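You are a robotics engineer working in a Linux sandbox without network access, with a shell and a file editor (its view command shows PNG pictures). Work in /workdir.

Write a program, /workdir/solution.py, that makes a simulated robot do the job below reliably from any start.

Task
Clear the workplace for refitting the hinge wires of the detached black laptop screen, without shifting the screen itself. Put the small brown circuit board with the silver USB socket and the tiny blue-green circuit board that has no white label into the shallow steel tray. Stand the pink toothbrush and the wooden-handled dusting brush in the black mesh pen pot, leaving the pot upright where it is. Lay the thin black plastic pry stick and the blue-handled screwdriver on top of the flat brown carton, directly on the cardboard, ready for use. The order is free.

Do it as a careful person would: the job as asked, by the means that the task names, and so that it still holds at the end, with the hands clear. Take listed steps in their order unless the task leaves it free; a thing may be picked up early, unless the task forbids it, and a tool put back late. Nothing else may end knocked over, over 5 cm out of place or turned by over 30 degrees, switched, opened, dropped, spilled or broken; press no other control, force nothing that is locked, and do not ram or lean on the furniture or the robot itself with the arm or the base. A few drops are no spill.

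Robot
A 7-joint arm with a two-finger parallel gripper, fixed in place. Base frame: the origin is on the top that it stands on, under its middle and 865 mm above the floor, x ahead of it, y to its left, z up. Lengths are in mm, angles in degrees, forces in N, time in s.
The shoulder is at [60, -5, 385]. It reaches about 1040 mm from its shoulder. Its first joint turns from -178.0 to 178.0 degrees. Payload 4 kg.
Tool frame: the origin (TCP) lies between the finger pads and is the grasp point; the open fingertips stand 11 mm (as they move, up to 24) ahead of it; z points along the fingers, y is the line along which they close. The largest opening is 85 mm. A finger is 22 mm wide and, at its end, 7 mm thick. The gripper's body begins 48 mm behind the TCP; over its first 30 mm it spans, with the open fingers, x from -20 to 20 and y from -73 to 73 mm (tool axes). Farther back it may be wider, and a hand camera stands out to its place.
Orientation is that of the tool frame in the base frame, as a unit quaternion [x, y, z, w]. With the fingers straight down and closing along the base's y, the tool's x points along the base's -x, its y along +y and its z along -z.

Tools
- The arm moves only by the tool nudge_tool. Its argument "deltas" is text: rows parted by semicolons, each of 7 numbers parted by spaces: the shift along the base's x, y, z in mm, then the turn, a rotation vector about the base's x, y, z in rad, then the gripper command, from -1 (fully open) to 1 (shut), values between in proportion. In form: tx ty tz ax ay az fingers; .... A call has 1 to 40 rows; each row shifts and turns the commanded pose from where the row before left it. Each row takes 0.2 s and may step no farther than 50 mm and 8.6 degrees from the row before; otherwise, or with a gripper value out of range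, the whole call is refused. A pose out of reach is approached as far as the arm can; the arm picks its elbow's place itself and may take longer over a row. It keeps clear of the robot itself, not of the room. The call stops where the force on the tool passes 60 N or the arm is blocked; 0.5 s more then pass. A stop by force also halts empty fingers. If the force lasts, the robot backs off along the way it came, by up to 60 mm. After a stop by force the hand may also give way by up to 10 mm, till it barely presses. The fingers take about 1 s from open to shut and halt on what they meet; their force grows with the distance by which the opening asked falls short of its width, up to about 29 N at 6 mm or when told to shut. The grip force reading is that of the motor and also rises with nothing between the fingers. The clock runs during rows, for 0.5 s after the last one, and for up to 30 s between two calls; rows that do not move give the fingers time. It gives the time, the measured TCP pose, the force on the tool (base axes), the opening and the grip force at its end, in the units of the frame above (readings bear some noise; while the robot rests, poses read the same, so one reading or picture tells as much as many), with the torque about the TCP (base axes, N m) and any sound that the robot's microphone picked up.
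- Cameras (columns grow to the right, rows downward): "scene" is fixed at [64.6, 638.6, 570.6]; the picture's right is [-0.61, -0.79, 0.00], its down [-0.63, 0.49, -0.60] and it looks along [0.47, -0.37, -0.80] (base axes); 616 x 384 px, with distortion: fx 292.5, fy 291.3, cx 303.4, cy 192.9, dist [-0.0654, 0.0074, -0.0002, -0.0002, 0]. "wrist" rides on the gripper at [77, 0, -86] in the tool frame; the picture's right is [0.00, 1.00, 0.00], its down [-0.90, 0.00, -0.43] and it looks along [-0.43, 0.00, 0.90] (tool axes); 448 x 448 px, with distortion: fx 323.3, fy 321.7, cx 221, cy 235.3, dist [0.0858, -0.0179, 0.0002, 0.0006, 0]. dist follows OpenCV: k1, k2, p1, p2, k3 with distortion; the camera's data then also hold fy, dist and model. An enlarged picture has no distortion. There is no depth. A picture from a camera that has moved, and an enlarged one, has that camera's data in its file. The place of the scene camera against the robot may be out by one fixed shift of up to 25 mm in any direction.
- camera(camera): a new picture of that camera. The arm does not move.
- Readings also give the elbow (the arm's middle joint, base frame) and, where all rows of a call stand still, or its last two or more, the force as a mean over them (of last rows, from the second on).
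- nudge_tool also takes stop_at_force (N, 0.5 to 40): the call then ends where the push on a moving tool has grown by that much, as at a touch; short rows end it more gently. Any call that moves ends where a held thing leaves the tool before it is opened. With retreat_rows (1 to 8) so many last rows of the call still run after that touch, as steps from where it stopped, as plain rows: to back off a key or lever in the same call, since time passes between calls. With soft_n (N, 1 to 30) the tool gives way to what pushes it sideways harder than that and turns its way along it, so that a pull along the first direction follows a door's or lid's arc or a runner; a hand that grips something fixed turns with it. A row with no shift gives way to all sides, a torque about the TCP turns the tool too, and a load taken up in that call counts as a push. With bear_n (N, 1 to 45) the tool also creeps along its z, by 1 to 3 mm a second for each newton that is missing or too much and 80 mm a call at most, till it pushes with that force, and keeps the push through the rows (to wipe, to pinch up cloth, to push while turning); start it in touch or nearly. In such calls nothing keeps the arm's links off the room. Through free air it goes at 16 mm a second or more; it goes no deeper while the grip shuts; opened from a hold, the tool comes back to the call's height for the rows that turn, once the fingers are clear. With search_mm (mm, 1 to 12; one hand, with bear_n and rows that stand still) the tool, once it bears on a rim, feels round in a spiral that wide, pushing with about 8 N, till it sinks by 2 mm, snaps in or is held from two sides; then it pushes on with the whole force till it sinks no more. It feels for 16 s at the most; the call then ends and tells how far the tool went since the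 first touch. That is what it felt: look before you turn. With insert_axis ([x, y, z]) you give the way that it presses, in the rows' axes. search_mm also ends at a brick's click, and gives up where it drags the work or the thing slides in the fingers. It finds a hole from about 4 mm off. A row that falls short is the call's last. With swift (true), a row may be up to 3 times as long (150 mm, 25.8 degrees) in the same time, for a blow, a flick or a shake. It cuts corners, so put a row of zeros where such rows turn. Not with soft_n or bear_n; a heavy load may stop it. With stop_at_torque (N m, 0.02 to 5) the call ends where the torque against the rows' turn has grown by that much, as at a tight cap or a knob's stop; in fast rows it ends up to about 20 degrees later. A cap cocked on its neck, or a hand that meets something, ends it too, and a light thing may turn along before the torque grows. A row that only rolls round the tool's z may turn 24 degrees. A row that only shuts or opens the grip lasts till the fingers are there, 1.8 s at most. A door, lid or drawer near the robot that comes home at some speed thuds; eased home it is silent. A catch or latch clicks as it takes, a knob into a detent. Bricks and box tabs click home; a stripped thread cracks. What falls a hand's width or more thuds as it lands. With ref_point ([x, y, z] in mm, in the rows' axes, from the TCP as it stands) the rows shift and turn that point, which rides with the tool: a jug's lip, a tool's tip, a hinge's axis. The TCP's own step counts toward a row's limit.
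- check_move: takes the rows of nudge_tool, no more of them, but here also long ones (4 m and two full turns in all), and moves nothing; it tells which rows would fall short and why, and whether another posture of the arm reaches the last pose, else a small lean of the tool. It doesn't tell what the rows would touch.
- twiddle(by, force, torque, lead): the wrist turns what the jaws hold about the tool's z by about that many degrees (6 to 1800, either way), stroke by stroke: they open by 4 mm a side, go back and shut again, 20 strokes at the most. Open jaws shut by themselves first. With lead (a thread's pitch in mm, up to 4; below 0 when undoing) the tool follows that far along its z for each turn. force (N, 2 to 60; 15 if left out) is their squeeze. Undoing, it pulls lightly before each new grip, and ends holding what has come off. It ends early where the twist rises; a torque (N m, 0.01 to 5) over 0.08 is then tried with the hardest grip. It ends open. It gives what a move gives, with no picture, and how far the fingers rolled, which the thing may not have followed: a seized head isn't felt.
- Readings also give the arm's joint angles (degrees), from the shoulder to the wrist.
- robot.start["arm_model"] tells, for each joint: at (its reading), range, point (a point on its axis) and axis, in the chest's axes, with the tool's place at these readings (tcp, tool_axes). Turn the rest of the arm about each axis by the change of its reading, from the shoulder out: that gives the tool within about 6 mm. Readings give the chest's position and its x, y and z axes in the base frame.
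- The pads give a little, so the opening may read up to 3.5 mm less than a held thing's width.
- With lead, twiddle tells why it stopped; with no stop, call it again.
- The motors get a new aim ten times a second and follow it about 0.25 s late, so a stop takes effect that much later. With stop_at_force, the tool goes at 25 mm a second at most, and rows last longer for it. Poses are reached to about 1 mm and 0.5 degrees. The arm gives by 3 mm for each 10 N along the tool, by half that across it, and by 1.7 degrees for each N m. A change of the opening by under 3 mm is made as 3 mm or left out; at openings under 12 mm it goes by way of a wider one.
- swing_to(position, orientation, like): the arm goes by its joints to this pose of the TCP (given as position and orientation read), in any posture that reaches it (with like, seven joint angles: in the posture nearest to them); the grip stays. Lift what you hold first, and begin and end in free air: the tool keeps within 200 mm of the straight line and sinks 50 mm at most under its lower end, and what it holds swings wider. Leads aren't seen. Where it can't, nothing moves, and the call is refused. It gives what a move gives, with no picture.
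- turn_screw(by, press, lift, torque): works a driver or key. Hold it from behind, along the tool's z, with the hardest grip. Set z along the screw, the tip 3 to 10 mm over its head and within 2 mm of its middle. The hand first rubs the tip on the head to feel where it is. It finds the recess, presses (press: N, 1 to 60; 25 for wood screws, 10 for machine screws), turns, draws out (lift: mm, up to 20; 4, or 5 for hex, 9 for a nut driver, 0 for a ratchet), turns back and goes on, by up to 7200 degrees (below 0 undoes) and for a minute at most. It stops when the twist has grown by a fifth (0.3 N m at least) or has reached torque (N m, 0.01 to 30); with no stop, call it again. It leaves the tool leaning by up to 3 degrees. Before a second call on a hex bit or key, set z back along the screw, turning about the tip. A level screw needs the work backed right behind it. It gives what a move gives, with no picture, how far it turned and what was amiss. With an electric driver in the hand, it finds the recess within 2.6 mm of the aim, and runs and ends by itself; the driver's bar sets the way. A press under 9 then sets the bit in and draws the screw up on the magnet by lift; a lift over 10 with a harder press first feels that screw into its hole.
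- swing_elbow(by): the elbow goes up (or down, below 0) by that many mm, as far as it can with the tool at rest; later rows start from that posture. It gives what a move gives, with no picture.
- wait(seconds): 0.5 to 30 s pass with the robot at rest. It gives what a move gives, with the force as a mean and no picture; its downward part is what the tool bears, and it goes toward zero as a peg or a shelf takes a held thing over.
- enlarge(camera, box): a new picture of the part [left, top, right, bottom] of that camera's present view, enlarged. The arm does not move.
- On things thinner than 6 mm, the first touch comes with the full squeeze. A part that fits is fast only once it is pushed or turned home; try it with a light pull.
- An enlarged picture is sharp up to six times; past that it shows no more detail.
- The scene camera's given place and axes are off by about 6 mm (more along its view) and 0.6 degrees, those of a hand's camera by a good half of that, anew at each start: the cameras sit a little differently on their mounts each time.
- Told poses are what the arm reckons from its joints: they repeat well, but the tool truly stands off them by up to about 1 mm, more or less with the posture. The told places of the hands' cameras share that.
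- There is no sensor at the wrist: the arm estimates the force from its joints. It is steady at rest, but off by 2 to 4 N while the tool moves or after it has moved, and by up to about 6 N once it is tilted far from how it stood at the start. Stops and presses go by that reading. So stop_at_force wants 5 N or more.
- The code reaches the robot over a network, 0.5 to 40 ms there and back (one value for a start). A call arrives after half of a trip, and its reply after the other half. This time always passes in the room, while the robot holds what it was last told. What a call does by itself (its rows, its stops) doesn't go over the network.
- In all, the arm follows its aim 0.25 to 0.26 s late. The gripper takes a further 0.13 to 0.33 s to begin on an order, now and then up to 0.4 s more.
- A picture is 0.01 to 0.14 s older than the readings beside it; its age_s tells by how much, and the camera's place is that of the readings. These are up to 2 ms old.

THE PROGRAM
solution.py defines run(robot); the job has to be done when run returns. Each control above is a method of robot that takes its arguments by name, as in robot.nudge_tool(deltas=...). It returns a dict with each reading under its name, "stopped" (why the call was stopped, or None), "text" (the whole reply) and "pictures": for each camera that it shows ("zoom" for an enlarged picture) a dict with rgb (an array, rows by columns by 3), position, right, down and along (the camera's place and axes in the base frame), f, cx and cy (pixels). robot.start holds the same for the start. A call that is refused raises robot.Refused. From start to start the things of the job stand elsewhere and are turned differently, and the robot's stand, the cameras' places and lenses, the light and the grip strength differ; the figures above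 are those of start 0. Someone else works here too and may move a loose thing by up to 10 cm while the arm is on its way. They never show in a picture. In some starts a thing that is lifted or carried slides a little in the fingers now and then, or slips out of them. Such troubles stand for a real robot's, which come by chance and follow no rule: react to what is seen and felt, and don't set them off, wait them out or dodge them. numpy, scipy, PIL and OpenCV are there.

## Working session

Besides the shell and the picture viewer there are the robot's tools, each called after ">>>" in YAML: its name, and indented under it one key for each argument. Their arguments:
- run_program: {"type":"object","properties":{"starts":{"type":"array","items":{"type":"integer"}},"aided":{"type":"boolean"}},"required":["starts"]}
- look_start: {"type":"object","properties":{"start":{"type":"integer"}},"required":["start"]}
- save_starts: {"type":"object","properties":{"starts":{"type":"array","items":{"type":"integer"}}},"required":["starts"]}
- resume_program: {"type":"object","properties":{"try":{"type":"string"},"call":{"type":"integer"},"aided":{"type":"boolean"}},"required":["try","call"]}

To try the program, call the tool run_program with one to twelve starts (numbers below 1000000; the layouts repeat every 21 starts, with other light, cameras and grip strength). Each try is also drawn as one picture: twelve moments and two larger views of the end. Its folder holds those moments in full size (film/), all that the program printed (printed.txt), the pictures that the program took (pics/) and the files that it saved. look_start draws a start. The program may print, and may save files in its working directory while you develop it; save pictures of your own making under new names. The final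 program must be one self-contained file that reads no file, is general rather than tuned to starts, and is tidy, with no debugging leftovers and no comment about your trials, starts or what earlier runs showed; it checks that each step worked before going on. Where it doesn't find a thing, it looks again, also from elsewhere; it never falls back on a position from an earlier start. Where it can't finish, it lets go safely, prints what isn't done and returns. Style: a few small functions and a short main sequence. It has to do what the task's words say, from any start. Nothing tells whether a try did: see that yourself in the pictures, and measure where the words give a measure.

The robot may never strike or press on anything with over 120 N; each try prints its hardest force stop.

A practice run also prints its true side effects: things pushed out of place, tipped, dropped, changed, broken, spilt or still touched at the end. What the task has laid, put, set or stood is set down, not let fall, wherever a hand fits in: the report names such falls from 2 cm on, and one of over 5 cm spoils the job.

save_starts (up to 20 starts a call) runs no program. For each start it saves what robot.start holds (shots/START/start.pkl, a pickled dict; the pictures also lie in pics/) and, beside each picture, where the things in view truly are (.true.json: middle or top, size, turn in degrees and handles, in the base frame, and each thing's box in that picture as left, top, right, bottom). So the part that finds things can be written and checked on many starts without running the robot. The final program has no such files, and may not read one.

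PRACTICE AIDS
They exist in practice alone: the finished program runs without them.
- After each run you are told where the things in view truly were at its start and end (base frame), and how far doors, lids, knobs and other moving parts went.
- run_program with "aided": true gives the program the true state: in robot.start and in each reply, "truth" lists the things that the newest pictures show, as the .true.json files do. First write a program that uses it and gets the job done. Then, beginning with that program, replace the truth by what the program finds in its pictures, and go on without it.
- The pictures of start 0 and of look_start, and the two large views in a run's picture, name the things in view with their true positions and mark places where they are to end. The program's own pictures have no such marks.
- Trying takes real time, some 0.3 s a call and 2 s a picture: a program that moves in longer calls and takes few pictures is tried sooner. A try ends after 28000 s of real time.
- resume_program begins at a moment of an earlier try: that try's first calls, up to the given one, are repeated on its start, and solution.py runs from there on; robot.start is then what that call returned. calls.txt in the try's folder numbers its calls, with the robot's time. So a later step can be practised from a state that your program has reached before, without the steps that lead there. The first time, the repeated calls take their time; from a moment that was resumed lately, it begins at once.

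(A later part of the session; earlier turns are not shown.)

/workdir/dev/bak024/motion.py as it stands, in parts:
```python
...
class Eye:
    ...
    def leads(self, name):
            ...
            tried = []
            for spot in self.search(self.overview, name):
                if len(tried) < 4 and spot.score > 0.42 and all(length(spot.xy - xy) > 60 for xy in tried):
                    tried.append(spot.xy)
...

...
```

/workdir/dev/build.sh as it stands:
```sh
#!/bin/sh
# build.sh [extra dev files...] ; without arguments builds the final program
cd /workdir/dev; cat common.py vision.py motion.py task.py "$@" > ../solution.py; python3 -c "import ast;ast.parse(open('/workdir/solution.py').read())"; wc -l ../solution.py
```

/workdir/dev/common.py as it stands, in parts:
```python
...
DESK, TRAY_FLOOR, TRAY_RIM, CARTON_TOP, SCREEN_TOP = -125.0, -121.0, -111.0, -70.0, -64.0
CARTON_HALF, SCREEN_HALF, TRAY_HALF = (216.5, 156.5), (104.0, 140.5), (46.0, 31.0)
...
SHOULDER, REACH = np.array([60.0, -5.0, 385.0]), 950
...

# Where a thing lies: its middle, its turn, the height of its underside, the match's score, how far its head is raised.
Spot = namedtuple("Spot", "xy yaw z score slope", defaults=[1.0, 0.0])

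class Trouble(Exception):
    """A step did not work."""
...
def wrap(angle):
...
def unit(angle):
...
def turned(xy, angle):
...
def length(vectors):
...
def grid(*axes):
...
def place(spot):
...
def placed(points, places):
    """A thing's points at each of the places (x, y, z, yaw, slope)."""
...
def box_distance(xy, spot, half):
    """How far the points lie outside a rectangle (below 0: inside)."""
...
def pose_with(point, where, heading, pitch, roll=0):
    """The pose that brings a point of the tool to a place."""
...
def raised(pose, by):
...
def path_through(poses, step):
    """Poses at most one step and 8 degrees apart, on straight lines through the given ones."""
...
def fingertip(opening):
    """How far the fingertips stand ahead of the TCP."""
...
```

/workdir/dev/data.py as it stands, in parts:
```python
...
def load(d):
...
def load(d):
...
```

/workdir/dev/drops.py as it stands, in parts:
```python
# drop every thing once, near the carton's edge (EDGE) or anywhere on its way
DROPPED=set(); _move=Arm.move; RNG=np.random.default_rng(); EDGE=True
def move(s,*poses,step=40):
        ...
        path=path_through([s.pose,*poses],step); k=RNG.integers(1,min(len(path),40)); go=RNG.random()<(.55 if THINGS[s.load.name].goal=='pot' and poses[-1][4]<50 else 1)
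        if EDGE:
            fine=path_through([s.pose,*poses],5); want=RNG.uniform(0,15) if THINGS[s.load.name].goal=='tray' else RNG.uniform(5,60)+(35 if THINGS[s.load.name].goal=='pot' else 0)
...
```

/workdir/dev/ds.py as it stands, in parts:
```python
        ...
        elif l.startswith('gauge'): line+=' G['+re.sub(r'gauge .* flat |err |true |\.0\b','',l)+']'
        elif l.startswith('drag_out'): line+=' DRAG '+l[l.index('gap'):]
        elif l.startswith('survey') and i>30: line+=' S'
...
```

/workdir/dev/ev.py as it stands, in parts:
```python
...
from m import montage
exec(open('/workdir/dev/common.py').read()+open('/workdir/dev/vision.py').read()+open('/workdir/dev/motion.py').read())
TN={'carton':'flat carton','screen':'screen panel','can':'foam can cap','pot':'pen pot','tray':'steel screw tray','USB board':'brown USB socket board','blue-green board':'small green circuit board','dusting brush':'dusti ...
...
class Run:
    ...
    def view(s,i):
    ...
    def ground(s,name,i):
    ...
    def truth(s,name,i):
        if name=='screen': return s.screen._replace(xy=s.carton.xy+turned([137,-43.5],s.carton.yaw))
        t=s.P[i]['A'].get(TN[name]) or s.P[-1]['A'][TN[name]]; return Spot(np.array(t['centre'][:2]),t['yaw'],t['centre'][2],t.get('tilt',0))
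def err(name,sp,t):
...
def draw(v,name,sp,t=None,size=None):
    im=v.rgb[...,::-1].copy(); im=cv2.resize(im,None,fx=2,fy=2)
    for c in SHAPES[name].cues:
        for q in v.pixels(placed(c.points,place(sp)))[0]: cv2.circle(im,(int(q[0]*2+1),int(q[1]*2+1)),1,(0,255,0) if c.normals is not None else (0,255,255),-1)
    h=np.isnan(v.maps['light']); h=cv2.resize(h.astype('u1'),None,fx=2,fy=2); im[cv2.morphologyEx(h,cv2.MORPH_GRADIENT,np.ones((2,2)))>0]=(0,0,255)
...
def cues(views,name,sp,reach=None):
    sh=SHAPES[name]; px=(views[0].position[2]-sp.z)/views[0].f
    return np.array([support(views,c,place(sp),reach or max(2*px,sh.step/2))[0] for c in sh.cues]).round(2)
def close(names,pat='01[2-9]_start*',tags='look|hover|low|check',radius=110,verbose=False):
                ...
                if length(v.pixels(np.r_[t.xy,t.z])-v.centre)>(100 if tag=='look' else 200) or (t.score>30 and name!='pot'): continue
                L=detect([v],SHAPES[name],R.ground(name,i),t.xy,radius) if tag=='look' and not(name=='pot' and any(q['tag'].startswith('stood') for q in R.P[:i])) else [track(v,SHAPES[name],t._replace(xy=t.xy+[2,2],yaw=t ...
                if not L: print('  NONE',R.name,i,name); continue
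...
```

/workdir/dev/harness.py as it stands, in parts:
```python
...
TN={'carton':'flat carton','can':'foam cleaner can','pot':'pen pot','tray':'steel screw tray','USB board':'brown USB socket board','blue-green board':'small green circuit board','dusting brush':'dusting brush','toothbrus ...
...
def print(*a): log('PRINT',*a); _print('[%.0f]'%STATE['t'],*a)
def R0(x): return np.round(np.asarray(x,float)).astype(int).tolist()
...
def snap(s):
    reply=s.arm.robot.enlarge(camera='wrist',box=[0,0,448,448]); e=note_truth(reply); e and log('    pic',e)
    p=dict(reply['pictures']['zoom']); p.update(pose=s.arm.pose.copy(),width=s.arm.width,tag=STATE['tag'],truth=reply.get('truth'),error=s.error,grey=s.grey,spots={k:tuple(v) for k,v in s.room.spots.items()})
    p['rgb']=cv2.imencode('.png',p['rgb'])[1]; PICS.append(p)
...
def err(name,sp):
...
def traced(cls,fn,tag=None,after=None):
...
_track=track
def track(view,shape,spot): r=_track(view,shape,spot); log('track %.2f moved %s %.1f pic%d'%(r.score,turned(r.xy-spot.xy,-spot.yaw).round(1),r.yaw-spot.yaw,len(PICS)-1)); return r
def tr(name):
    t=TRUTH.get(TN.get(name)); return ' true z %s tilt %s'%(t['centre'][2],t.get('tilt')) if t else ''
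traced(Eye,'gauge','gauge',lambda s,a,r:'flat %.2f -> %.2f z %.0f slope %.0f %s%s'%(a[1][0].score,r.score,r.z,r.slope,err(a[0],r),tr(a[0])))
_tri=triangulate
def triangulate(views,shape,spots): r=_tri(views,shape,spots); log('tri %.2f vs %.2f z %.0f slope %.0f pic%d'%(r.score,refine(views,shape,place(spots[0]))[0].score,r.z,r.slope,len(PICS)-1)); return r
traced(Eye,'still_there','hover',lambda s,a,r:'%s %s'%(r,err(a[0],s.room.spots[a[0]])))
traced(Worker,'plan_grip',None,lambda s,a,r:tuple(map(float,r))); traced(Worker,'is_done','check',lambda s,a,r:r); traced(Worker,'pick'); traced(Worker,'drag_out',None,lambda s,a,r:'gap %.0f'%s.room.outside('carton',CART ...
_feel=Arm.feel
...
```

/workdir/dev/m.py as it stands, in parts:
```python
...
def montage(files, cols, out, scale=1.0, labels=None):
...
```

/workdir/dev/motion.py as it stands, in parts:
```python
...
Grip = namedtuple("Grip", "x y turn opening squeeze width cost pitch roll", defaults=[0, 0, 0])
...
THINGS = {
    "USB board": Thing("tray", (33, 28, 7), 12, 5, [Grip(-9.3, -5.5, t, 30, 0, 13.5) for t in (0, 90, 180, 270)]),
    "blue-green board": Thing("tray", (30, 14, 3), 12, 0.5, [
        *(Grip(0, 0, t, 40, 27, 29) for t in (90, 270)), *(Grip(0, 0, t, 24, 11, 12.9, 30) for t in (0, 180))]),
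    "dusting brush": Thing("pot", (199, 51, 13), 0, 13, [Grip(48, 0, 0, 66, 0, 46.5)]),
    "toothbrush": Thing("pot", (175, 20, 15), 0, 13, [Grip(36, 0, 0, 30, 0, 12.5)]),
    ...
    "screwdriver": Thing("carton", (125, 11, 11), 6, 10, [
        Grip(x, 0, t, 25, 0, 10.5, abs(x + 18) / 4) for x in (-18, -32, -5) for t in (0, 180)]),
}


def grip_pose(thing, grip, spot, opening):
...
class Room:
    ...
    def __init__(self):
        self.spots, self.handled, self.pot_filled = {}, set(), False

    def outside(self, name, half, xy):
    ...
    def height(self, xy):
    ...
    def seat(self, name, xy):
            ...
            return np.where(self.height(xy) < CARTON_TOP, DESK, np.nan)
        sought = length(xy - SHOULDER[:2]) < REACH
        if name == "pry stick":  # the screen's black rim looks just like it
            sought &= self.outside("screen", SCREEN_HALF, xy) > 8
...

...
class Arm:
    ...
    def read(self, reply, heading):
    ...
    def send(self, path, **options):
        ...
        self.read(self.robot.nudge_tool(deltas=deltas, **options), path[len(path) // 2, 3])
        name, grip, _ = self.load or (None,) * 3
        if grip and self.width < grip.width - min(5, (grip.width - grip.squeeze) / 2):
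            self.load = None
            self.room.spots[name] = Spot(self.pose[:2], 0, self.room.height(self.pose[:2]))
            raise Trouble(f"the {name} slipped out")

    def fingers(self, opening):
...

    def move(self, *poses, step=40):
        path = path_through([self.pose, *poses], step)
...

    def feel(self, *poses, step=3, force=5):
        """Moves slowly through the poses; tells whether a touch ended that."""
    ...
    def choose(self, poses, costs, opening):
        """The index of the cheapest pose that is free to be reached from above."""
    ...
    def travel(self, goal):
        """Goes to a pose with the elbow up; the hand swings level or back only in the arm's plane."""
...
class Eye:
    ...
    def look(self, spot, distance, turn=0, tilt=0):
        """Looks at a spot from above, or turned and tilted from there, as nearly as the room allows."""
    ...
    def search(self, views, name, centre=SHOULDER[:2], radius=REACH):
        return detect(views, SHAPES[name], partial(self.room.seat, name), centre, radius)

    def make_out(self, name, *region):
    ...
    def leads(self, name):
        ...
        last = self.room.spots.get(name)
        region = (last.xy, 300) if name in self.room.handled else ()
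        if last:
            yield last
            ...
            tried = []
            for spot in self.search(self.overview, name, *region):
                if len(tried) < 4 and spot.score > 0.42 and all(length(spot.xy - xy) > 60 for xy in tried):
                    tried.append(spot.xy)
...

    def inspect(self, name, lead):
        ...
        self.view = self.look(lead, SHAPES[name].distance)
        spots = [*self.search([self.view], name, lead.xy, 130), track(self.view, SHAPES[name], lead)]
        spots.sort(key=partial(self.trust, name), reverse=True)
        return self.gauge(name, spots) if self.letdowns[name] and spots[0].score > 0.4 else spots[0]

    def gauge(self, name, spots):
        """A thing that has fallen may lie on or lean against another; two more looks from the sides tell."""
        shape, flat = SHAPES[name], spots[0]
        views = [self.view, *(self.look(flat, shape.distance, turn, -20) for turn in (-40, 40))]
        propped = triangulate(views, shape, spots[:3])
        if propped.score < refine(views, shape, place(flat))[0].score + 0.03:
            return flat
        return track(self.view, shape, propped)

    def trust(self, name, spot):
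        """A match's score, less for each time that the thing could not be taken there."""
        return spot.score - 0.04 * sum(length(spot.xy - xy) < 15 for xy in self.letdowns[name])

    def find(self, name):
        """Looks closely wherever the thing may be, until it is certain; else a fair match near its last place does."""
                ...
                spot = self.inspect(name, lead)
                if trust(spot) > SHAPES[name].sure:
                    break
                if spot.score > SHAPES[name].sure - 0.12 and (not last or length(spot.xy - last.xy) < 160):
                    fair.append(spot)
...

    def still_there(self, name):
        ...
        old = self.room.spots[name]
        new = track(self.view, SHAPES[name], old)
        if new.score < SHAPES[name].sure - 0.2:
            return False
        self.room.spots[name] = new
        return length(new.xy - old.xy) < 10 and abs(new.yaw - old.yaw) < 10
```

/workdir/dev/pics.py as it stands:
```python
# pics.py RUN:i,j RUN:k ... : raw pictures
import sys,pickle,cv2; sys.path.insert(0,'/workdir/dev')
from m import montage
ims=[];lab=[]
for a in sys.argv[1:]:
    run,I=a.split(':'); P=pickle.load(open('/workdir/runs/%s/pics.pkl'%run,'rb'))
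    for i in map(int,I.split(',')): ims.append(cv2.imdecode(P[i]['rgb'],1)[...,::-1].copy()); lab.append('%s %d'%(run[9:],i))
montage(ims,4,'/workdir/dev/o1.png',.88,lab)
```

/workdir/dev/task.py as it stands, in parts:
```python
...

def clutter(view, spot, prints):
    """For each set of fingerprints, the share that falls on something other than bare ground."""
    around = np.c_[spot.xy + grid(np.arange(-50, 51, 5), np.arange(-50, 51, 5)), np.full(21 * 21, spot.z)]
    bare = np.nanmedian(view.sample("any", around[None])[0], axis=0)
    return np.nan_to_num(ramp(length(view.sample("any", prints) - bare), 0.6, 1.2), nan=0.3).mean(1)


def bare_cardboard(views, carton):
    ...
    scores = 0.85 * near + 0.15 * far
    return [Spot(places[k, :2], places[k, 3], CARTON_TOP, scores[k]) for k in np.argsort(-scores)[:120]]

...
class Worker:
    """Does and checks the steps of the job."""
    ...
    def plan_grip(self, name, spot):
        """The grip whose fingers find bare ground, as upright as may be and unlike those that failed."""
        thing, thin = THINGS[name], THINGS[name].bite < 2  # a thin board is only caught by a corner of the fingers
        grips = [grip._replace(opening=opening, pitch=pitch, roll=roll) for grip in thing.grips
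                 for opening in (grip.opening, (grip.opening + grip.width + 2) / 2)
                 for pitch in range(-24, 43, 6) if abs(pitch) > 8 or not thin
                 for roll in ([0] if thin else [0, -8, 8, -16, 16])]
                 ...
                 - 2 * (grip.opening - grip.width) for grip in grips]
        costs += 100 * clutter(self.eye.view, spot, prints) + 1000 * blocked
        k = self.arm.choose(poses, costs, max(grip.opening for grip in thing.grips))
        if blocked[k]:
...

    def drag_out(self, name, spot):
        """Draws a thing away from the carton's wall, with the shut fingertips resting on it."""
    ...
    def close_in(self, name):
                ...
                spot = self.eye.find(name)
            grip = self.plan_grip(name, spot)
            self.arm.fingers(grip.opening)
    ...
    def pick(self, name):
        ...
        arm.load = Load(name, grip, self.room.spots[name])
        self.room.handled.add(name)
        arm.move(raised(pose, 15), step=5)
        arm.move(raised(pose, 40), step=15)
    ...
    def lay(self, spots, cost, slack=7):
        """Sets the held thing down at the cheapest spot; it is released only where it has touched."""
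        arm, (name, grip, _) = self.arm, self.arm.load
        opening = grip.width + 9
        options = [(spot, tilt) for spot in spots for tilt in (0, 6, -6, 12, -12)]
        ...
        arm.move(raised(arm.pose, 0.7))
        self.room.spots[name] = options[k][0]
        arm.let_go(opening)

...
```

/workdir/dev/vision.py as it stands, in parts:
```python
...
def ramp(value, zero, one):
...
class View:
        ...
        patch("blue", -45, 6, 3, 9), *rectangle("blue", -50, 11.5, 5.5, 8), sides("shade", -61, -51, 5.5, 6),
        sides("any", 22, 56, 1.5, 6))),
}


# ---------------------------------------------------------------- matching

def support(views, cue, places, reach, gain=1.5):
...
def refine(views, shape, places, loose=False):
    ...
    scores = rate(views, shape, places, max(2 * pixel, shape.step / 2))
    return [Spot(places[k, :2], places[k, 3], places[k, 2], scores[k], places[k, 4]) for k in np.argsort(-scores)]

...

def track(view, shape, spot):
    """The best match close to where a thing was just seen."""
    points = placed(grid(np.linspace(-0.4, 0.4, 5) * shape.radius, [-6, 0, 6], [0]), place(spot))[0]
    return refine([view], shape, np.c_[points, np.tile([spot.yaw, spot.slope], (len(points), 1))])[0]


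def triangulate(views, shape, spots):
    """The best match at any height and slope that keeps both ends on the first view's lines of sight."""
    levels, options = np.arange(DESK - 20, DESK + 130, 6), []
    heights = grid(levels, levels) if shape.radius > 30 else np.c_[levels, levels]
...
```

```bash
cd /workdir && python3 dev/pics.py 025_start79:48,52,119,137 025_start80:20,21,119,123 025_start81:20,74,201,253
```

```text
(no output)
```

View /workdir/dev/o1.png

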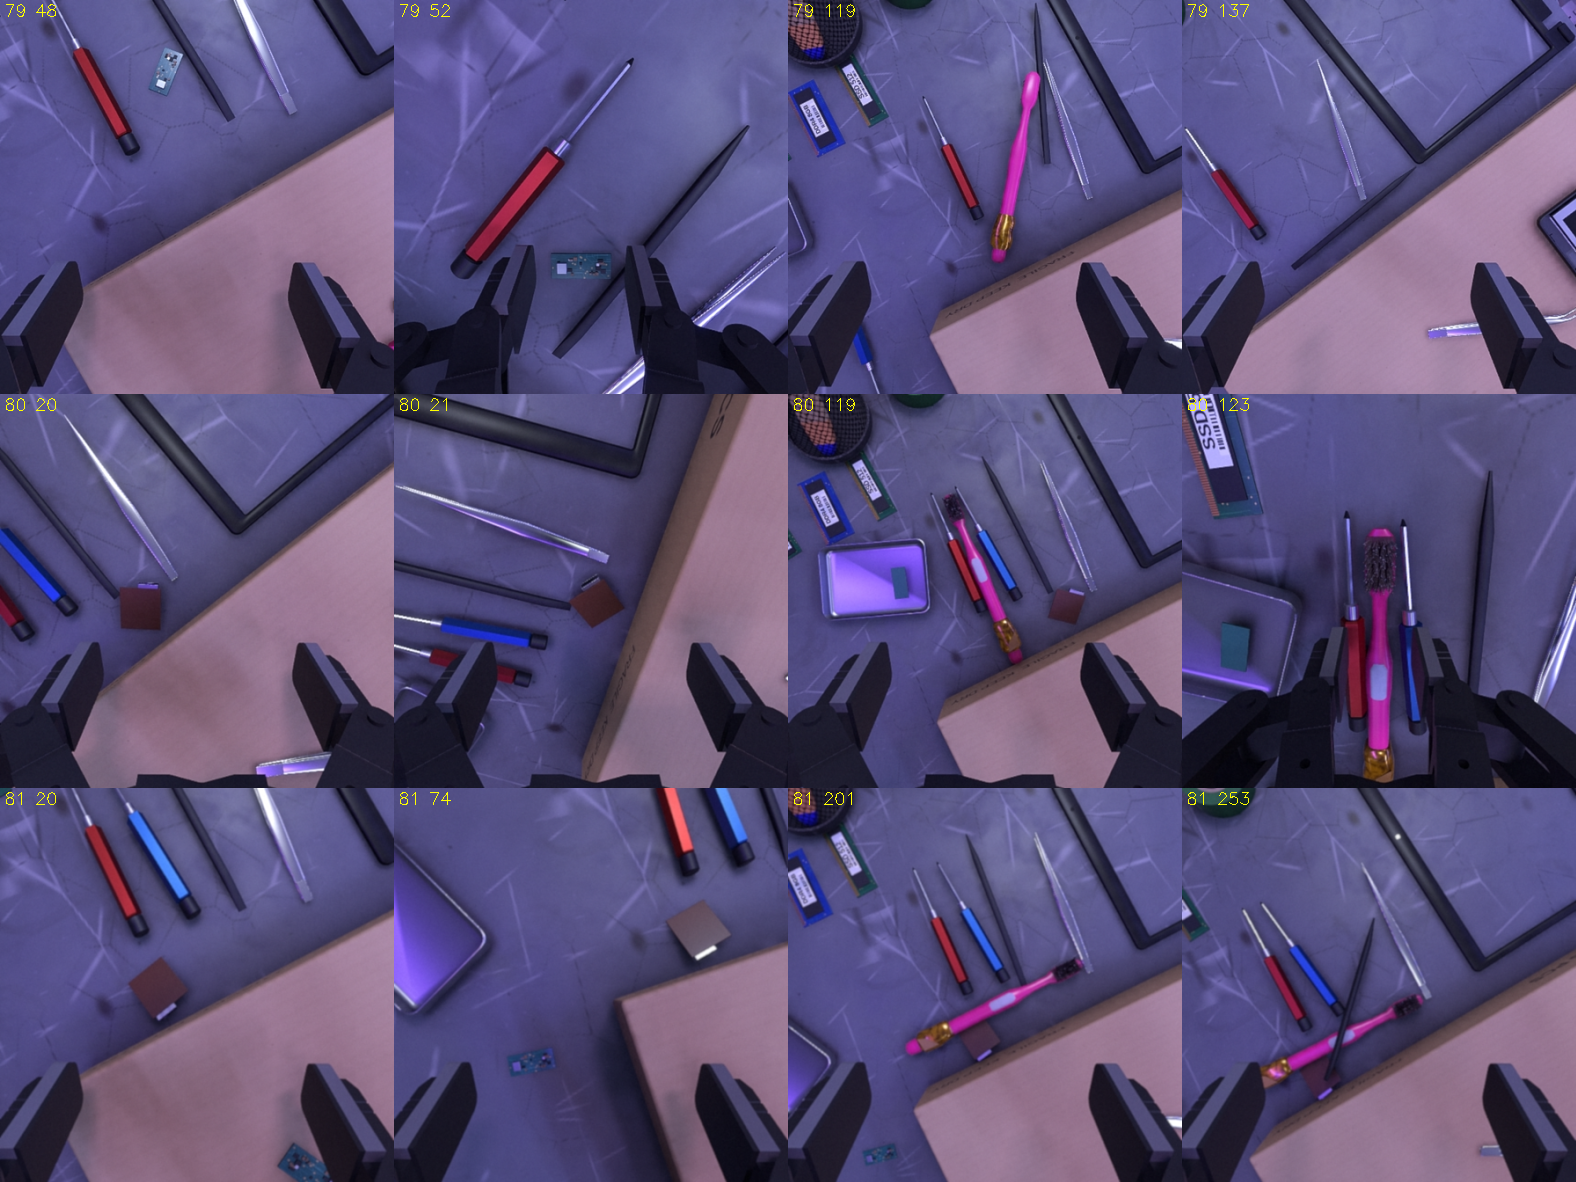

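```bash
cd /workdir; awk 'NR>=210 && NR<=553' runs/025_start81/log.txt | grep -A14 "^plan_grip" | grep -E "plan_grip|still_there|feel|^!|stopped|MOVED| w (2[0-9]|1[0-9])\.[0-9] [1-9]" | sed -E 's/q \[[^]]*\]//' | cut -c1-170 | head -50; echo; for r in 025_start79 025_start80 023_start57 023_start58; do echo == $r; awk '/DROP blue/,/see_to blue/' runs/$r/log.txt | grep -A3 "^feel" | grep -E "feel|^!| w " | sed -E 's/q \[[^]]*\]//' | cut -c1-130 | head -14; done
```

```text
plan_grip blue-green board (0.0, 0.0, 0.0, 24.0, 11.0, 12.9, 30.0, 12.0, 0.0)
still_there blue-green board True err [0.1 0.5] 0.4
still_there blue-green board True err [0.6 0.7] 1.6
    305.0 [502, 253, -100, 130, 12, 0] w 24.0 0.0  stopped in row 6: the force on the tool chan 
feel True 9.1 above end
    307.0 [503, 254, -98, 129, 12, 0] w 11.1 0.6  stopped in row 1: the held thing left the to  MOVED small green circuit board [504.0, 250.0, -123.0]->[499.0, 246.0, -12
! pick blue-green board Trouble('the fingers missed the blue-green board')
plan_grip blue-green board (0.0, 0.0, 180.0, 24.0, 11.0, 12.9, 30.0, 12.0, 0.0)
still_there blue-green board True err [0.4 0.2] 0.6
still_there blue-green board False err [0.4 0.2] 0.6
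plan_grip blue-green board (0.0, 0.0, 180.0, 24.0, 11.0, 12.9, 30.0, 12.0, 0.0)
still_there blue-green board True err [0.4 0.7] 0.6
still_there blue-green board False err [0.4 0.7] 0.6
plan_grip blue-green board (0.0, 0.0, 180.0, 24.0, 11.0, 12.9, 30.0, 12.0, 0.0)
still_there blue-green board True err [0.2 0.5] 0.6
still_there blue-green board True err [ 0.6 -0.1] -0.7
    386.8 [502, 241, -99, -57, 12, 0] w 24.0 0.0  stopped in row 7: the force on the tool chan 
feel True 9.4 above end
    388.4 [503, 242, -98, -57, 12, 0] w 10.8 0.1  stopped in row 1: the held thing left the to  MOVED small green circuit board [499.0, 246.0, -123.0]->[492.0, 242.0, -12
! pick blue-green board Trouble('the fingers missed the blue-green board')
plan_grip blue-green board (0.0, 0.0, 180.0, 24.0, 11.0, 12.9, 30.0, 12.0, 0.0)
still_there blue-green board True err [-0.3  0.7] 1.3
still_there blue-green board False err [-0.3  0.7] 1.3
plan_grip blue-green board (0.0, 0.0, 180.0, 24.0, 11.0, 12.9, 30.0, 12.0, 0.0)
still_there blue-green board True err [0.  0.8] 1.0
still_there blue-green board False err [0.  0.8] 1.0
plan_grip blue-green board (0.0, 0.0, 180.0, 24.0, 11.0, 12.9, 30.0, 12.0, 0.0)
still_there blue-green board True err [0.  1.1] 1.3
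still_there blue-green board False err [0.  1.1] 1.3
plan_grip blue-green board (0.0, 0.0, 180.0, 24.0, 11.0, 12.9, 30.0, 12.0, 0.0)
still_there blue-green board True err [-0.2  1. ] 1.3
still_there blue-green board False err [-0.2  1. ] 1.3
! pick blue-green board Trouble('the blue-green board did not stay where it was seen')
plan_grip dusting brush (48.0, 0.0, 0.0, 66.0, 0.0, 46.5, 0.0, 6.0, 0.0)
still_there dusting brush True err [1.6 0.8] 0.1
still_there dusting brush True err [1.6 1.2] -0.3
    662.2 [559, -51, -52, 37, 6, 0] w 66.3 0.6  stopped in row 7: the force on the tool chan 
feel True 8.3 above end

== 025_start79
feel True 13.9 above end
! pick blue-green board Trouble('something is under the fingers beside the blue-green board')
    236.8 [681, 176, -96, 83, 12, 0] w 51.7 0.1   
feel True 13.5 above end
! pick blue-green board Trouble('something is under the fingers beside the blue-green board')
    263.7 [679, 165, -97, -97, 12, 0] w 52.1 0.0   
feel True 9.3 above end
    365.0 [681, 176, -100, 83, 12, 0] w 29.3 9.4   
    366.1 [680, 176, -87, 83, 12, 0] w 29.3 9.0    rel [-10, 0, 22] yaw -90 tilt 0
    367.0 [681, 176, -61, 83, 12, 0] w 29.3 9.4    rel [-10, 0, 23] yaw -90 tilt 1
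== 025_start80
feel True 9.5 above end
    340.5 [546, 284, -100, -91, 12, 0] w 29.6 9.6   
    341.6 [545, 283, -87, -91, 12, 0] w 29.6 10.1    rel [-9, 0, 23] yaw 90 tilt 175
    342.5 [545, 283, -62, -91, 12, 0] w 29.6 10.1    rel [-9, 0, 23] yaw 91 tilt 175
feel True 10.4 above end
    354.1 [623, 269, -95, 117, 12, 0] w 29.6 10.0    rel [-10, 0, 23] yaw 90 tilt 176
    355.2 [624, 268, -95, 117, 12, 0] w 38.0 0.0    MOVED steel screw tray [621.0, 285.0, -118.0]->[618.0, 283.0, -118.0] yaw -65.
    356.8 [629, 256, -11, 117, 12, 0] w 38.0 0.1   
== 023_start57
feel True 9.1 above end
    182.1 [614, 341, -96, -19, 12, 0] w 32.3 17.6  stopped in row 1: the held thing left the to  MOVED brown USB socket board [665
    183.7 [614, 341, -96, -19, 12, 0] w 39.9 0.2   
    185.2 [600, 346, -12, -19, 12, 0] w 39.9 0.1   
feel True 15.7 above end
! pick blue-green board Trouble('something is under the fingers beside the blue-green board')
    204.3 [604, 344, -90, 161, 12, 0] w 51.5 0.0   
== 023_start58
feel True 10.3 above end
    191.1 [550, 337, -94, -40, 12, 0] w 27.5 0.1  stopped in row 1: the held thing left the to  MOVED brown USB socket board [560.
    192.2 [550, 337, -94, -40, 12, 0] w 40.3 0.1    MOVED brown USB socket board [557.0, 359.0, -118.0]->[560.0, 362.0, -118.0] ya
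    193.7 [540, 345, -11, -40, 12, 0] w 40.0 0.0   
feel True 5.5 above end
    413.5 [544, 343, -90, 154, 12, 0] w 27.2 0.3   
    414.6 [544, 343, -90, 154, 12, 0] w 40.3 0.1   
    416.1 [557, 338, -7, 154, 12, 0] w 40.3 0.0   
```

```bash
cd /workdir && python3 - <<'E'
p='/workdir/dev/common.py'; s=open(p).read()
s=s.replace('''# Where a thing lies: its middle, its turn, the height of its underside, the match's score, how far its head is raised.
Spot = namedtuple("Spot", "xy yaw z score slope", defaults=[1.0, 0.0])''','''# Where a thing lies: its middle, its turn, the height of its underside, how far its head is raised,
# and the shape that was matched there, with its score.
Spot = namedtuple("Spot", "xy yaw z slope shape score", defaults=[0.0, None, 1.0])''')
open(p,'w').write(s)
p='/workdir/dev/vision.py'; s=open(p).read()
s=s.replace('''    return [Spot(places[k, :2], places[k, 3], places[k, 2], scores[k], places[k, 4]) for k in np.argsort(-scores)]''','''    return [Spot(places[k, :2], *places[k, [3, 2, 4]], shape, scores[k]) for k in np.argsort(-scores)]''')
s=s.replace('''def track(view, shape, spot):
    """The best match close to where a thing was just seen."""
    points = placed(grid(np.linspace(-0.4, 0.4, 5) * shape.radius, [-6, 0, 6], [0]), place(spot))[0]
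    return refine([view], shape, np.c_''','''def track(view, spot):
    """The best match close to where a thing was just seen."""
    points = placed(grid(np.linspace(-0.4, 0.4, 5) * spot.shape.radius, [-6, 0, 6], [0]), place(spot))[0]
    return refine([view], spot.shape, np.c_''')
s=s.replace('''def triangulate(views, shape, spots):
    """The best match at any height and slope that keeps both ends on the first view's lines of sight."""
    levels, options = np.arange(DESK - 20, DESK + 130, 6), []''','''def triangulate(views, spots):
    """The best match at any height and slope that keeps both ends on the first view's lines of sight."""
    shape, levels, options = spots[0].shape, np.arange(DESK - 20, DESK + 130, 6), []''')
s=s.replace('''        sides("any", 22, 56, 1.5, 6))),
}
''','''        sides("any", 22, 56, 1.5, 6))),
}
UPTURNED_USB_BOARD = SHAPES["USB board"]._replace(cues=(
    patch("brown", -9, 12, 10, 4), patch("brown", -11, -4, 4, 6, 5.5), patch("plain", -15.2, -14.2, 4.5, 5, 5.5),
    *rectangle("any", -13, 16, 14, 4), ends("any", -16.3, -13, 5.5, 5, 5.5)))
''')
open(p,'w').write(s)

p='/workdir/dev/motion.py'; s=open(p).read()
s=s.replace('''*(Grip(0, 0, t, 24, 11, 12.9, 30) for t in (0, 180))]),''','''*(Grip(0, 0, t, 24, 11, 12.9, 80) for t in (0, 180))]),''')
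s=s.replace('''for x in (-18, -32, -5) for t in (0, 180)]),
}
''','''for x in (-18, -32, -5) for t in (0, 180)]),
}
UPTURNED_GRIPS = [Grip(-4, 0, t, 42, 0, 28) for t in (0, 180)]
''')
s=s.replace('''        name, grip, _ = self.load or (None,) * 3
        if grip and self.width < grip.width - min(5, (grip.width - grip.squeeze) / 2):
            self.load = None
            self.room.spots[name] = Spot(self.pose[:2], 0, self.room.height(self.pose[:2]))
''','''        name, grip, origin = self.load or (None,) * 3
        if grip and self.width < grip.width - min(5, (grip.width - grip.squeeze) / 2):
            self.load = None
            self.room.spots[name] = origin._replace(xy=self.pose[:2], z=self.room.height(self.pose[:2]), slope=0)
''')
s=s.replace('''        return detect(views, SHAPES[name], partial(self.room.seat, name), centre, radius)
''','''        shapes = [SHAPES[name], *([UPTURNED_USB_BOARD] if name == "USB board" and self.letdowns[name] else [])]
        spots = [detect(views, shape, partial(self.room.seat, name), centre, radius) for shape in shapes]
        return sorted(sum(spots, []), key=partial(self.trust, name), reverse=True)
''')
s=s.replace("track(self.view, SHAPES[name], lead)]","track(self.view, lead)]")
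s=s.replace('''        shape, flat = SHAPES[name], spots[0]
        views = [self.view, *(self.look(flat, shape.distance, turn, -20) for turn in (-40, 40))]
        propped = triangulate(views, shape, spots[:3])
        if propped.score < refine(views, shape, place(flat))[0].score + 0.03:
            return flat
        return track(self.view, shape, propped)
''','''        flat = spots[0]
        views = [self.view, *(self.look(flat, flat.shape.distance, turn, -20) for turn in (-40, 40))]
        propped = triangulate(views, spots[:3])
        if propped.score < refine(views, flat.shape, place(flat))[0].score + 0.03:
            return flat
        return track(self.view, propped)
''')
s=s.replace("return self.gauge(name, spots) if","return self.gauge(spots) if").replace("def gauge(self, name, spots):","def gauge(self, spots):")
s=s.replace('''    def trust(self, name, spot):
        """A match's score, less for each time that the thing could not be taken there."""
        return spot.score - 0.04 * sum(length(spot.xy - xy) < 15 for xy in self.letdowns[name])
''','''    def failures(self, name, spot):
        """How often the thing could not be taken at this spot."""
        return sum(length(spot.xy - xy) < 15 for xy in self.letdowns[name])

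    def trust(self, name, spot):
        return spot.score - 0.04 * self.failures(name, spot)
''')
s=s.replace('''        new = track(self.view, SHAPES[name], old)
        if new.score < SHAPES[name].sure - 0.2:
            return False
        self.room.spots[name] = new
        return length(new.xy - old.xy) < 10 and abs(new.yaw - old.yaw) < 10
''','''        new = track(self.view, old)
        if new.score > old.shape.sure - 0.2:
            self.room.spots[name] = new
        return new.score > 0.45 and length(new.xy - old.xy) < 10 and abs(new.yaw - old.yaw) < 10
''')
open(p,'w').write(s)

p='/workdir/dev/task.py'; s=open(p).read()
s=s.replace('''def clutter(view, spot, prints):
    """For each set of fingerprints, the share that falls on something other than bare ground."""''','''def clutter(view, spot, points):
    """How surely each of the points falls on something other than the bare ground round a spot."""''')
s=s.replace('''    return np.nan_to_num(ramp(length(view.sample("any", prints) - bare), 0.6, 1.2), nan=0.3).mean(1)
''','''    return np.nan_to_num(ramp(length(view.sample("any", points) - bare), 0.6, 1.2), nan=0.3)


def way_out(room, view, name, spot):
    """The shift that takes a thing on the desk over bare ground into the open; None if it is as free as can be."""
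    size = np.array(THINGS[name].size[:2])
    around = placed(grid(*(np.arange(-half, half, 3) for half in size / 2 + 18), [0]), place(spot))[0]
    shifts = np.r_[np.zeros((1, 3)), np.c_[45 * unit(np.arange(0, 360, 15)), np.zeros(24)]]
    crowded = []
    for share in (0.3, 0.65, 1):
        points = around + share * shifts[:, None]
        others = clutter(view, spot, points) * (box_distance(points[..., :2], spot, size / 2) > 3)
        crowded.append((others + 2 * (room.height(points[..., :2]) > DESK)).mean(1))
    best = np.argmin(np.mean(crowded, 0) + crowded[-1])
    return shifts[best] if crowded[-1][best] < crowded[-1][0] - 0.01 else None
''')
s=s.replace("Spot(places[k, :2], places[k, 3], CARTON_TOP, scores[k])","Spot(places[k, :2], places[k, 3], CARTON_TOP, score=scores[k])")
s=s.replace('''        grips = [grip._replace(opening=opening, pitch=pitch, roll=roll) for grip in thing.grips
''','''        grips = [grip._replace(opening=opening, pitch=pitch, roll=roll)
                 for grip in (UPTURNED_GRIPS if spot.shape is UPTURNED_USB_BOARD else thing.grips)
''')
s=s.replace('''        costs += 100 * clutter(self.eye.view, spot, prints) + 1000 * blocked
        k = self.arm.choose(poses, costs, max(grip.opening for grip in thing.grips))''','''        costs += 100 * np.sqrt(clutter(self.eye.view, spot, prints).mean(1)) + 1000 * blocked
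        k = self.arm.choose(poses, costs, max(grip.opening for grip in grips))''')
old=s[s.index('    def drag_out('):s.index('            grip = self.plan_grip(name, spot)')]
new='''    def drag(self, name, spot, shift):
        """Shifts a thing along the desk, with the shut fingertips resting on it."""
        arm, thickness, walls = self.arm, THINGS[name].size[2], self.room.spots["carton"].yaw + np.arange(0, 360, 90)
        gap, lean = self.room.outside("carton", CARTON_HALF, spot.xy), min(1.5 * thickness, 10)
        away = walls[np.argmax(self.room.outside("carton", CARTON_HALF, spot.xy + 30 * unit(walls)))]
        point = np.r_[spot.xy + max(23 - 0.8 * lean - gap, 0) * unit(away), spot.z + thickness]
        options = ((away, -lean), (away + 180, lean)) if gap < 60 else ((spot.yaw, 0), (spot.yaw + 180, 0))
        poses = [pose_with([0, 0, fingertip(0)], point, heading, pitch) for heading, pitch in options]
        pose = poses[arm.choose([raised(pose, 70) for pose in poses], [0, 0], 0)]
        arm.fingers(0)
        arm.travel(raised(pose, 70))
        if arm.feel(raised(pose, -9)) and arm.pose[2] < pose[2] + 6:
            arm.send(path_through([arm.pose, arm.pose + np.r_[shift, 0, 0, 0]], 3), bear_n=6)
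        arm.move(raised(arm.pose, 70), step=15)

    def locate(self, name):
        """Finds a thing; where it could not be taken because it is hemmed in, it is first drawn into the open."""
        spot = self.eye.find(name)
        if self.eye.failures(name, spot) and self.room.height(spot.xy) == DESK and abs(spot.slope) < 12:
            shift = way_out(self.room, self.eye.view, name, spot)
            if shift is not None:
                self.drag(name, spot, shift)
                spot = self.eye.find(name)
        return spot

    def close_in(self, name):
        """Brings the open fingers to just above a thing, checking on the way that it stays put."""
        for _ in range(4):
'''
s=s.replace(old,new).replace("grip = self.plan_grip(name, spot)","grip = self.plan_grip(name, self.locate(name))")
s=s.replace("        arm, (name, grip, _) = self.arm, self.arm.load\n","        arm, (name, grip, origin) = self.arm, self.arm.load\n")
s=s.replace("        self.room.spots[name] = options[k][0]\n","        self.room.spots[name] = options[k][0]._replace(shape=origin.shape)\n")
open(p,'w').write(s)

p='/workdir/dev/harness.py'; s=open(p).read()
s=s.replace("def track(view,shape,spot): r=_track(view,shape,spot)","def track(view,spot): r=_track(view,spot)")
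s=s.replace("""traced(Eye,'gauge','gauge',lambda s,a,r:'flat %.2f -> %.2f z %.0f slope %.0f %s%s'%(a[1][0].score,r.score,r.z,r.slope,err(a[0],r),tr(a[0])))""","""def nm(sp): return next((k for k,v in SHAPES.items() if v is sp.shape),'USB board')
traced(Eye,'gauge','gauge',lambda s,a,r:'%s flat %.2f -> %.2f%s z %.0f slope %.0f %s%s'%(nm(r),a[0][0].score,r.score,'U'*(r.shape is UPTURNED_USB_BOARD),r.z,r.slope,err(nm(r),r),tr(nm(r))))""")
s=s.replace("def triangulate(views,shape,spots): r=_tri(views,shape,spots);","def triangulate(views,spots): r=_tri(views,spots); shape=r.shape;")
s=s.replace("traced(Worker,'drag_out',None,lambda s,a,r:'gap %.0f'%s.room.outside('carton',CARTON_HALF,a[1].xy));","traced(Worker,'drag',None,lambda s,a,r:'gap %.0f shift %s moved %s'%(s.room.outside('carton',CARTON_HALF,a[1].xy),R0(a[2][:2]),R0(TRUTH[TN[a[0]]]['centre'][:2]-a[1].xy) if TRUTH else ''));")
s=s.replace("spots={k:tuple(v) for k,v in s.room.spots.items()}","spots={k:tuple(v[:4]) for k,v in s.room.spots.items()}")
open(p,'w').write(s)
p='/workdir/dev/ev.py'; s=open(p).read()
s=s.replace("Spot(np.array(t['centre'][:2]),t['yaw'],t['centre'][2],t.get('tilt',0))","Spot(np.array(t['centre'][:2]),t['yaw'],t['centre'][2],0,SHAPES[name],t.get('tilt',0))").replace("track(v,SHAPES[name],t._replace","track(v,t._replace").replace("for c in SHAPES[name].cues:\n        for q","for c in sp.shape.cues:\n        for q").replace("sh=SHAPES[name]; px","sh=sp.shape; px")
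open(p,'w').write(s)
E
sed -i "s/l.startswith('drag_out')/l.startswith('drag ')/" dev/ds.py
cat > dev/up.py <<'E'
import sys; sys.path.insert(0,'/workdir/dev')
from ev import *
np.set_printoptions(suppress=True,linewidth=200); ims=[]
for run in sys.argv[1:]:
    R=Run('/workdir/runs/'+run); n=0
    for i,p in enumerate(R.P):
        if p['tag'].endswith('USB socket board') and p['tag'][:4] in('look','gaug','hove') and 'brown USB socket board' in p['T']:
            t=R.truth('USB board',i); v=R.view(i)
            if length(v.pixels(np.r_[t.xy,t.z])-v.centre)>150 or v.position[2]-t.z>260: continue
            a,b=(detect([v],sh,R.ground('USB board',i),t.xy,60) for sh in (SHAPES['USB board'],UPTURNED_USB_BOARD))
            if not a or not b: continue
            print(run,i,'tilt',t.score,'up %.2f down %.2f'%(a[0].score,b[0].score),turned(b[0].xy-t.xy,-b[0].yaw).round(1),round(wrap(b[0].yaw-t.yaw)),cues([v],'',b[0])); n+=1
            if t.score>90: c=(v.pixels(np.r_[t.xy,t.z])*2).astype(int); ims.append(draw(v,'',b[0])[c[1]-90:c[1]+90,c[0]-90:c[0]+90])
            v.maps=None
            if n>=9: break
montage(ims,6,'/workdir/dev/o1.png',1.3)
E
python3 dev/up.py 025_start80 025_start81
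```

```text
025_start80 16 tilt 0 up 0.90 down 0.78 [-1.  1.] -7 [0.75 0.99 0.67 0.99 0.87 0.73]
025_start80 17 tilt 0 up 0.94 down 0.76 [13.4  1.9] 84 [0.84 1.   1.   0.85 0.79 0.56]
025_start80 18 tilt 0 up 0.94 down 0.76 [-2.6 -1.6] -2 [0.68 0.77 0.83 0.88 0.96 0.68]
025_start80 20 tilt 163 up 0.56 down 0.98 [ 1.3 -0.1] 1 [1.   1.   1.   0.99 0.99 0.94]
025_start80 21 tilt 163 up 0.63 down 0.89 [-0.1 -0.2] -87 [1.   1.   1.   0.92 0.94 0.79]
025_start80 22 tilt 163 up 0.63 down 0.97 [-0.5  1.4] -1 [1.   0.97 1.   0.98 0.95 1.  ]
025_start80 37 tilt 163 up 0.57 down 0.97 [ 1.3 -0.3] 0 [1.   1.   1.   1.   1.   0.92]
025_start80 38 tilt 163 up 0.65 down 0.91 [-0.1 -0.2] -86 [1.   1.   1.   0.96 0.96 0.81]
025_start80 39 tilt 163 up 0.64 down 0.97 [-0.3  1.1] -2 [1.   0.97 1.   0.97 0.95 1.  ]
025_start81 16 tilt 0 up 0.81 down 0.80 [0.1 0.8] -4 [0.69 0.98 1.   0.97 0.76 0.7 ]
025_start81 17 tilt 0 up 0.87 down 0.75 [-1.3 -0.4] -179 [0.6  0.76 1.   0.92 0.86 0.77]
025_start81 18 tilt 0 up 0.81 down 0.72 [11.9  0.2] 68 [0.82 0.98 1.   0.67 0.68 0.56]
025_start81 20 tilt 163 up 0.63 down 1.00 [ 0.2 -0.1] -1 [1.   1.   1.   0.99 0.99 1.  ]
025_start81 21 tilt 163 up 0.63 down 1.00 [0.3 0.2] -5 [1.   1.   1.   0.99 0.99 1.  ]
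025_start81 22 tilt 163 up 0.59 down 0.87 [-0.9 -1.1] -1 [1.   1.   1.   0.97 0.7  1.  ]
025_start81 43 tilt 163 up 0.61 down 0.99 [ 0.1 -0.6] -1 [1.   1.   1.   0.98 0.99 1.  ]
025_start81 44 tilt 163 up 0.65 down 1.00 [ 0.4 -0.1] -4 [1.   1.   1.   0.99 1.   1.  ]
025_start81 45 tilt 163 up 0.62 down 0.83 [-1.2 -1.1] -2 [1.   1.   1.   0.98 0.59 1.  ]
```

View /workdir/dev/o1.png

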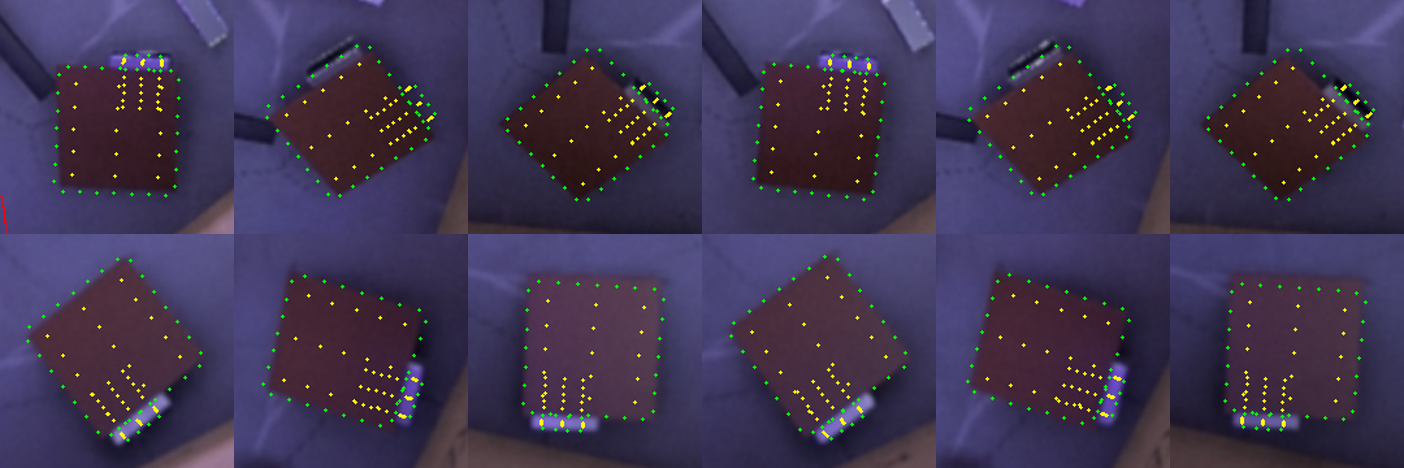

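```bash
cd /workdir && grep -n "search  pry stick n1" runs/025_start80/log.txt runs/025_start79/log.txt runs/025_start81/log.txt | awk '{split($7,a,"@"); if (a[1]>0.74) print $1,$6,$7,$8}' | cut -c6- | awk '{k=substr($1,1,11) int(substr($3,7)/20) int($4/20); if(!(k in s)){s[k]=1; print}}'
```

```text
025_start80/log.txt:656:search 0.59@[958, 256] 0.58@[714,
025_start79/log.txt:520:search 0.86@[716, 176] 0.76@[713,
025_start81/log.txt:817:search 0.76@[742, 219] 0.57@[739,
```

```bash
cd /workdir && for r in 80 79 81; do grep "search  pry stick n1 " runs/025_start$r/log.txt | python3 -c "
import sys,re
seen=set()
for l in sys.stdin:
    m=re.search(r'pic(\d+) ([\d.]+)@\[(-?\d+), (-?\d+)',l)
    if m and float(m[2])>.72:
        k=(int(m[3])//30,int(m[4])//30)
        if k not in seen: seen.add(k); print($r,m[0])
"; done
```

```text
80 pic208 0.88@[713, 175
80 pic212 0.77@[663, 148
80 pic252 0.75@[635, 321
80 pic267 0.88@[629, 129
79 pic127 0.92@[761, 160
79 pic259 0.74@[647, 100
81 pic249 0.91@[741, 214
81 pic267 0.78@[691, 182
81 pic928 0.88@[614, 106
```

```bash
cd /workdir && grep -n -B8 "flat 0.87 -> 0.90 z -89" runs/025_start80/log.txt | grep -v "^[0-9]*-  " | cut -c1-140; n=$(grep -B8 "flat 0.87 -> 0.90 z -89" runs/025_start80/log.txt | grep -o "n1 pic[0-9]*" | head -1 | tr -dc '0-9' | cut -c2-); python3 dev/pics.py 025_start80:$n,$((n+1)),252,212
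```

```text
3363-is_done screwdriver True
3365-search  pry stick n1 pic1321 0.62@[843, 528] 0.59@[845, 527]
3366-track 0.87 moved [ 3.3 -1.6] -0.7 pic1321
3369-tri 0.89 vs 0.85 z -89 slope -55 pic1323
3370-track 0.90 moved [-0.4 -0.4] 0.0 pic1323
3371:gauge pry stick flat 0.87 -> 0.90 z -89 slope -55 err [257.8 368.4] 118.1 true z -122.0 tilt 176
```

View /workdir/dev/o1.png

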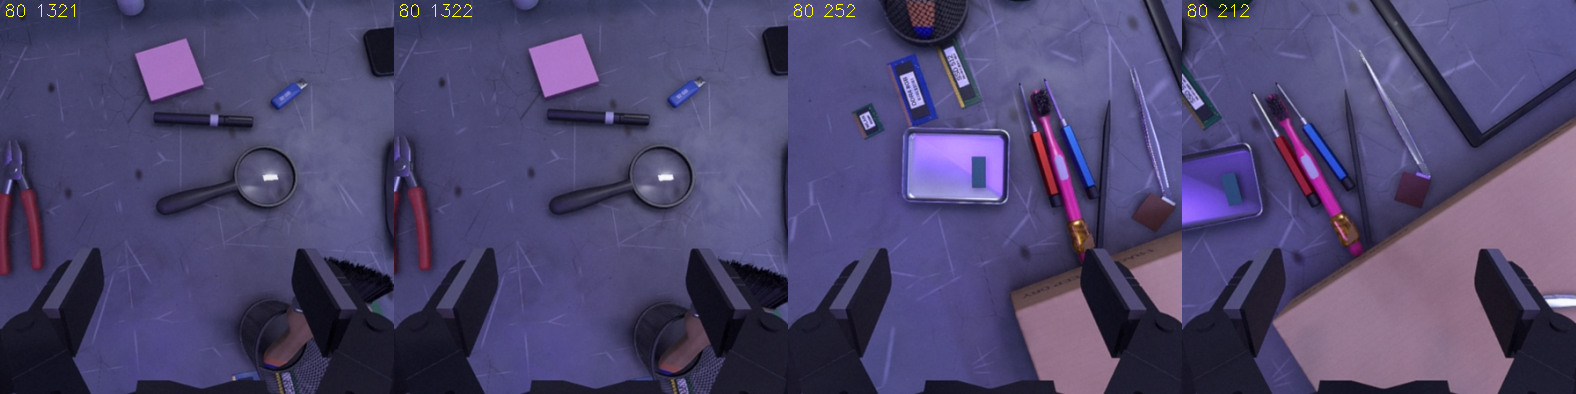

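```bash
cd /workdir && python3 - <<'E'
p='/workdir/dev/vision.py'; s=open(p).read()
s=s.replace('SHAPES["USB board"]._replace(cues=(','SHAPES["USB board"]._replace(sure=0.88, cues=(')
open(p,'w').write(s)
p='/workdir/dev/motion.py'; s=open(p).read()
s=s.replace("self.spots, self.handled, self.pot_filled = {}, set(), False","self.spots, self.last_held, self.pot_filled = {}, {}, False")
s=s.replace('''        sought = length(xy - SHOULDER[:2]) < REACH
''','''        sought = (length(xy - SHOULDER[:2]) < REACH) & (length(xy - self.last_held.get(name, xy)) < 280)
''')
s=s.replace('''        name, grip, origin = self.load or (None,) * 3
        if grip and self.width < grip.width - min(5, (grip.width - grip.squeeze) / 2):
''','''        if self.load:
            self.check_load(*self.load)

    def check_load(self, name, grip, origin):
        self.room.last_held[name] = self.pose[:2]
        if self.width < grip.width - min(5, (grip.width - grip.squeeze) / 2):
''')
s=s.replace('''        region = (last.xy, 300) if name in self.room.handled else ()
''','').replace("self.search(self.overview, name, *region):\n                if len(tried)","self.search(self.overview, name):\n                if len(tried)")
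s=s.replace('''    def trust(self, name, spot):
        return spot.score - 0.04 * self.failures(name, spot)
''','''    def trust(self, name, spot):
        """Above 0, a match is certain."""
        return spot.score - spot.shape.sure - 0.03 * self.failures(name, spot)
''')
s=s.replace('''                if trust(spot) > SHAPES[name].sure:
                    break
                if spot.score > SHAPES[name].sure - 0.12 and''','''                if trust(spot) > 0:
                    break
                if spot.score > spot.shape.sure - 0.12 and''')
open(p,'w').write(s)
p='/workdir/dev/task.py'; s=open(p).read()
s=s.replace("        self.room.handled.add(name)\n","")
open(p,'w').write(s)
p='/workdir/dev/drops.py'; s=open(p).read()
s=s.replace("EDGE=True","EDGE=False").replace("        if EDGE:","        if EDGE or s.load.name in ONEDGE:")
s=s.replace("def move(","ONEDGE=[n for n in THINGS if RNG.random()<.5]\ndef move(",1)
s+='''
_see=Worker.see_to
def see_to(s,name):
    if STATE['t']>1500: raise Trouble('dev time out')
    _see(s,name)
Worker.see_to=see_to
'''
open(p,'w').write(s)
E
grep -n "def make_out" -A12 dev/motion.py | grep -n "score"; dev/build.sh harness.py drops.py
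```

```text
7:263-            if spots and spots[0].score > SHAPES[name].sure:
1111 ../solution.py
```

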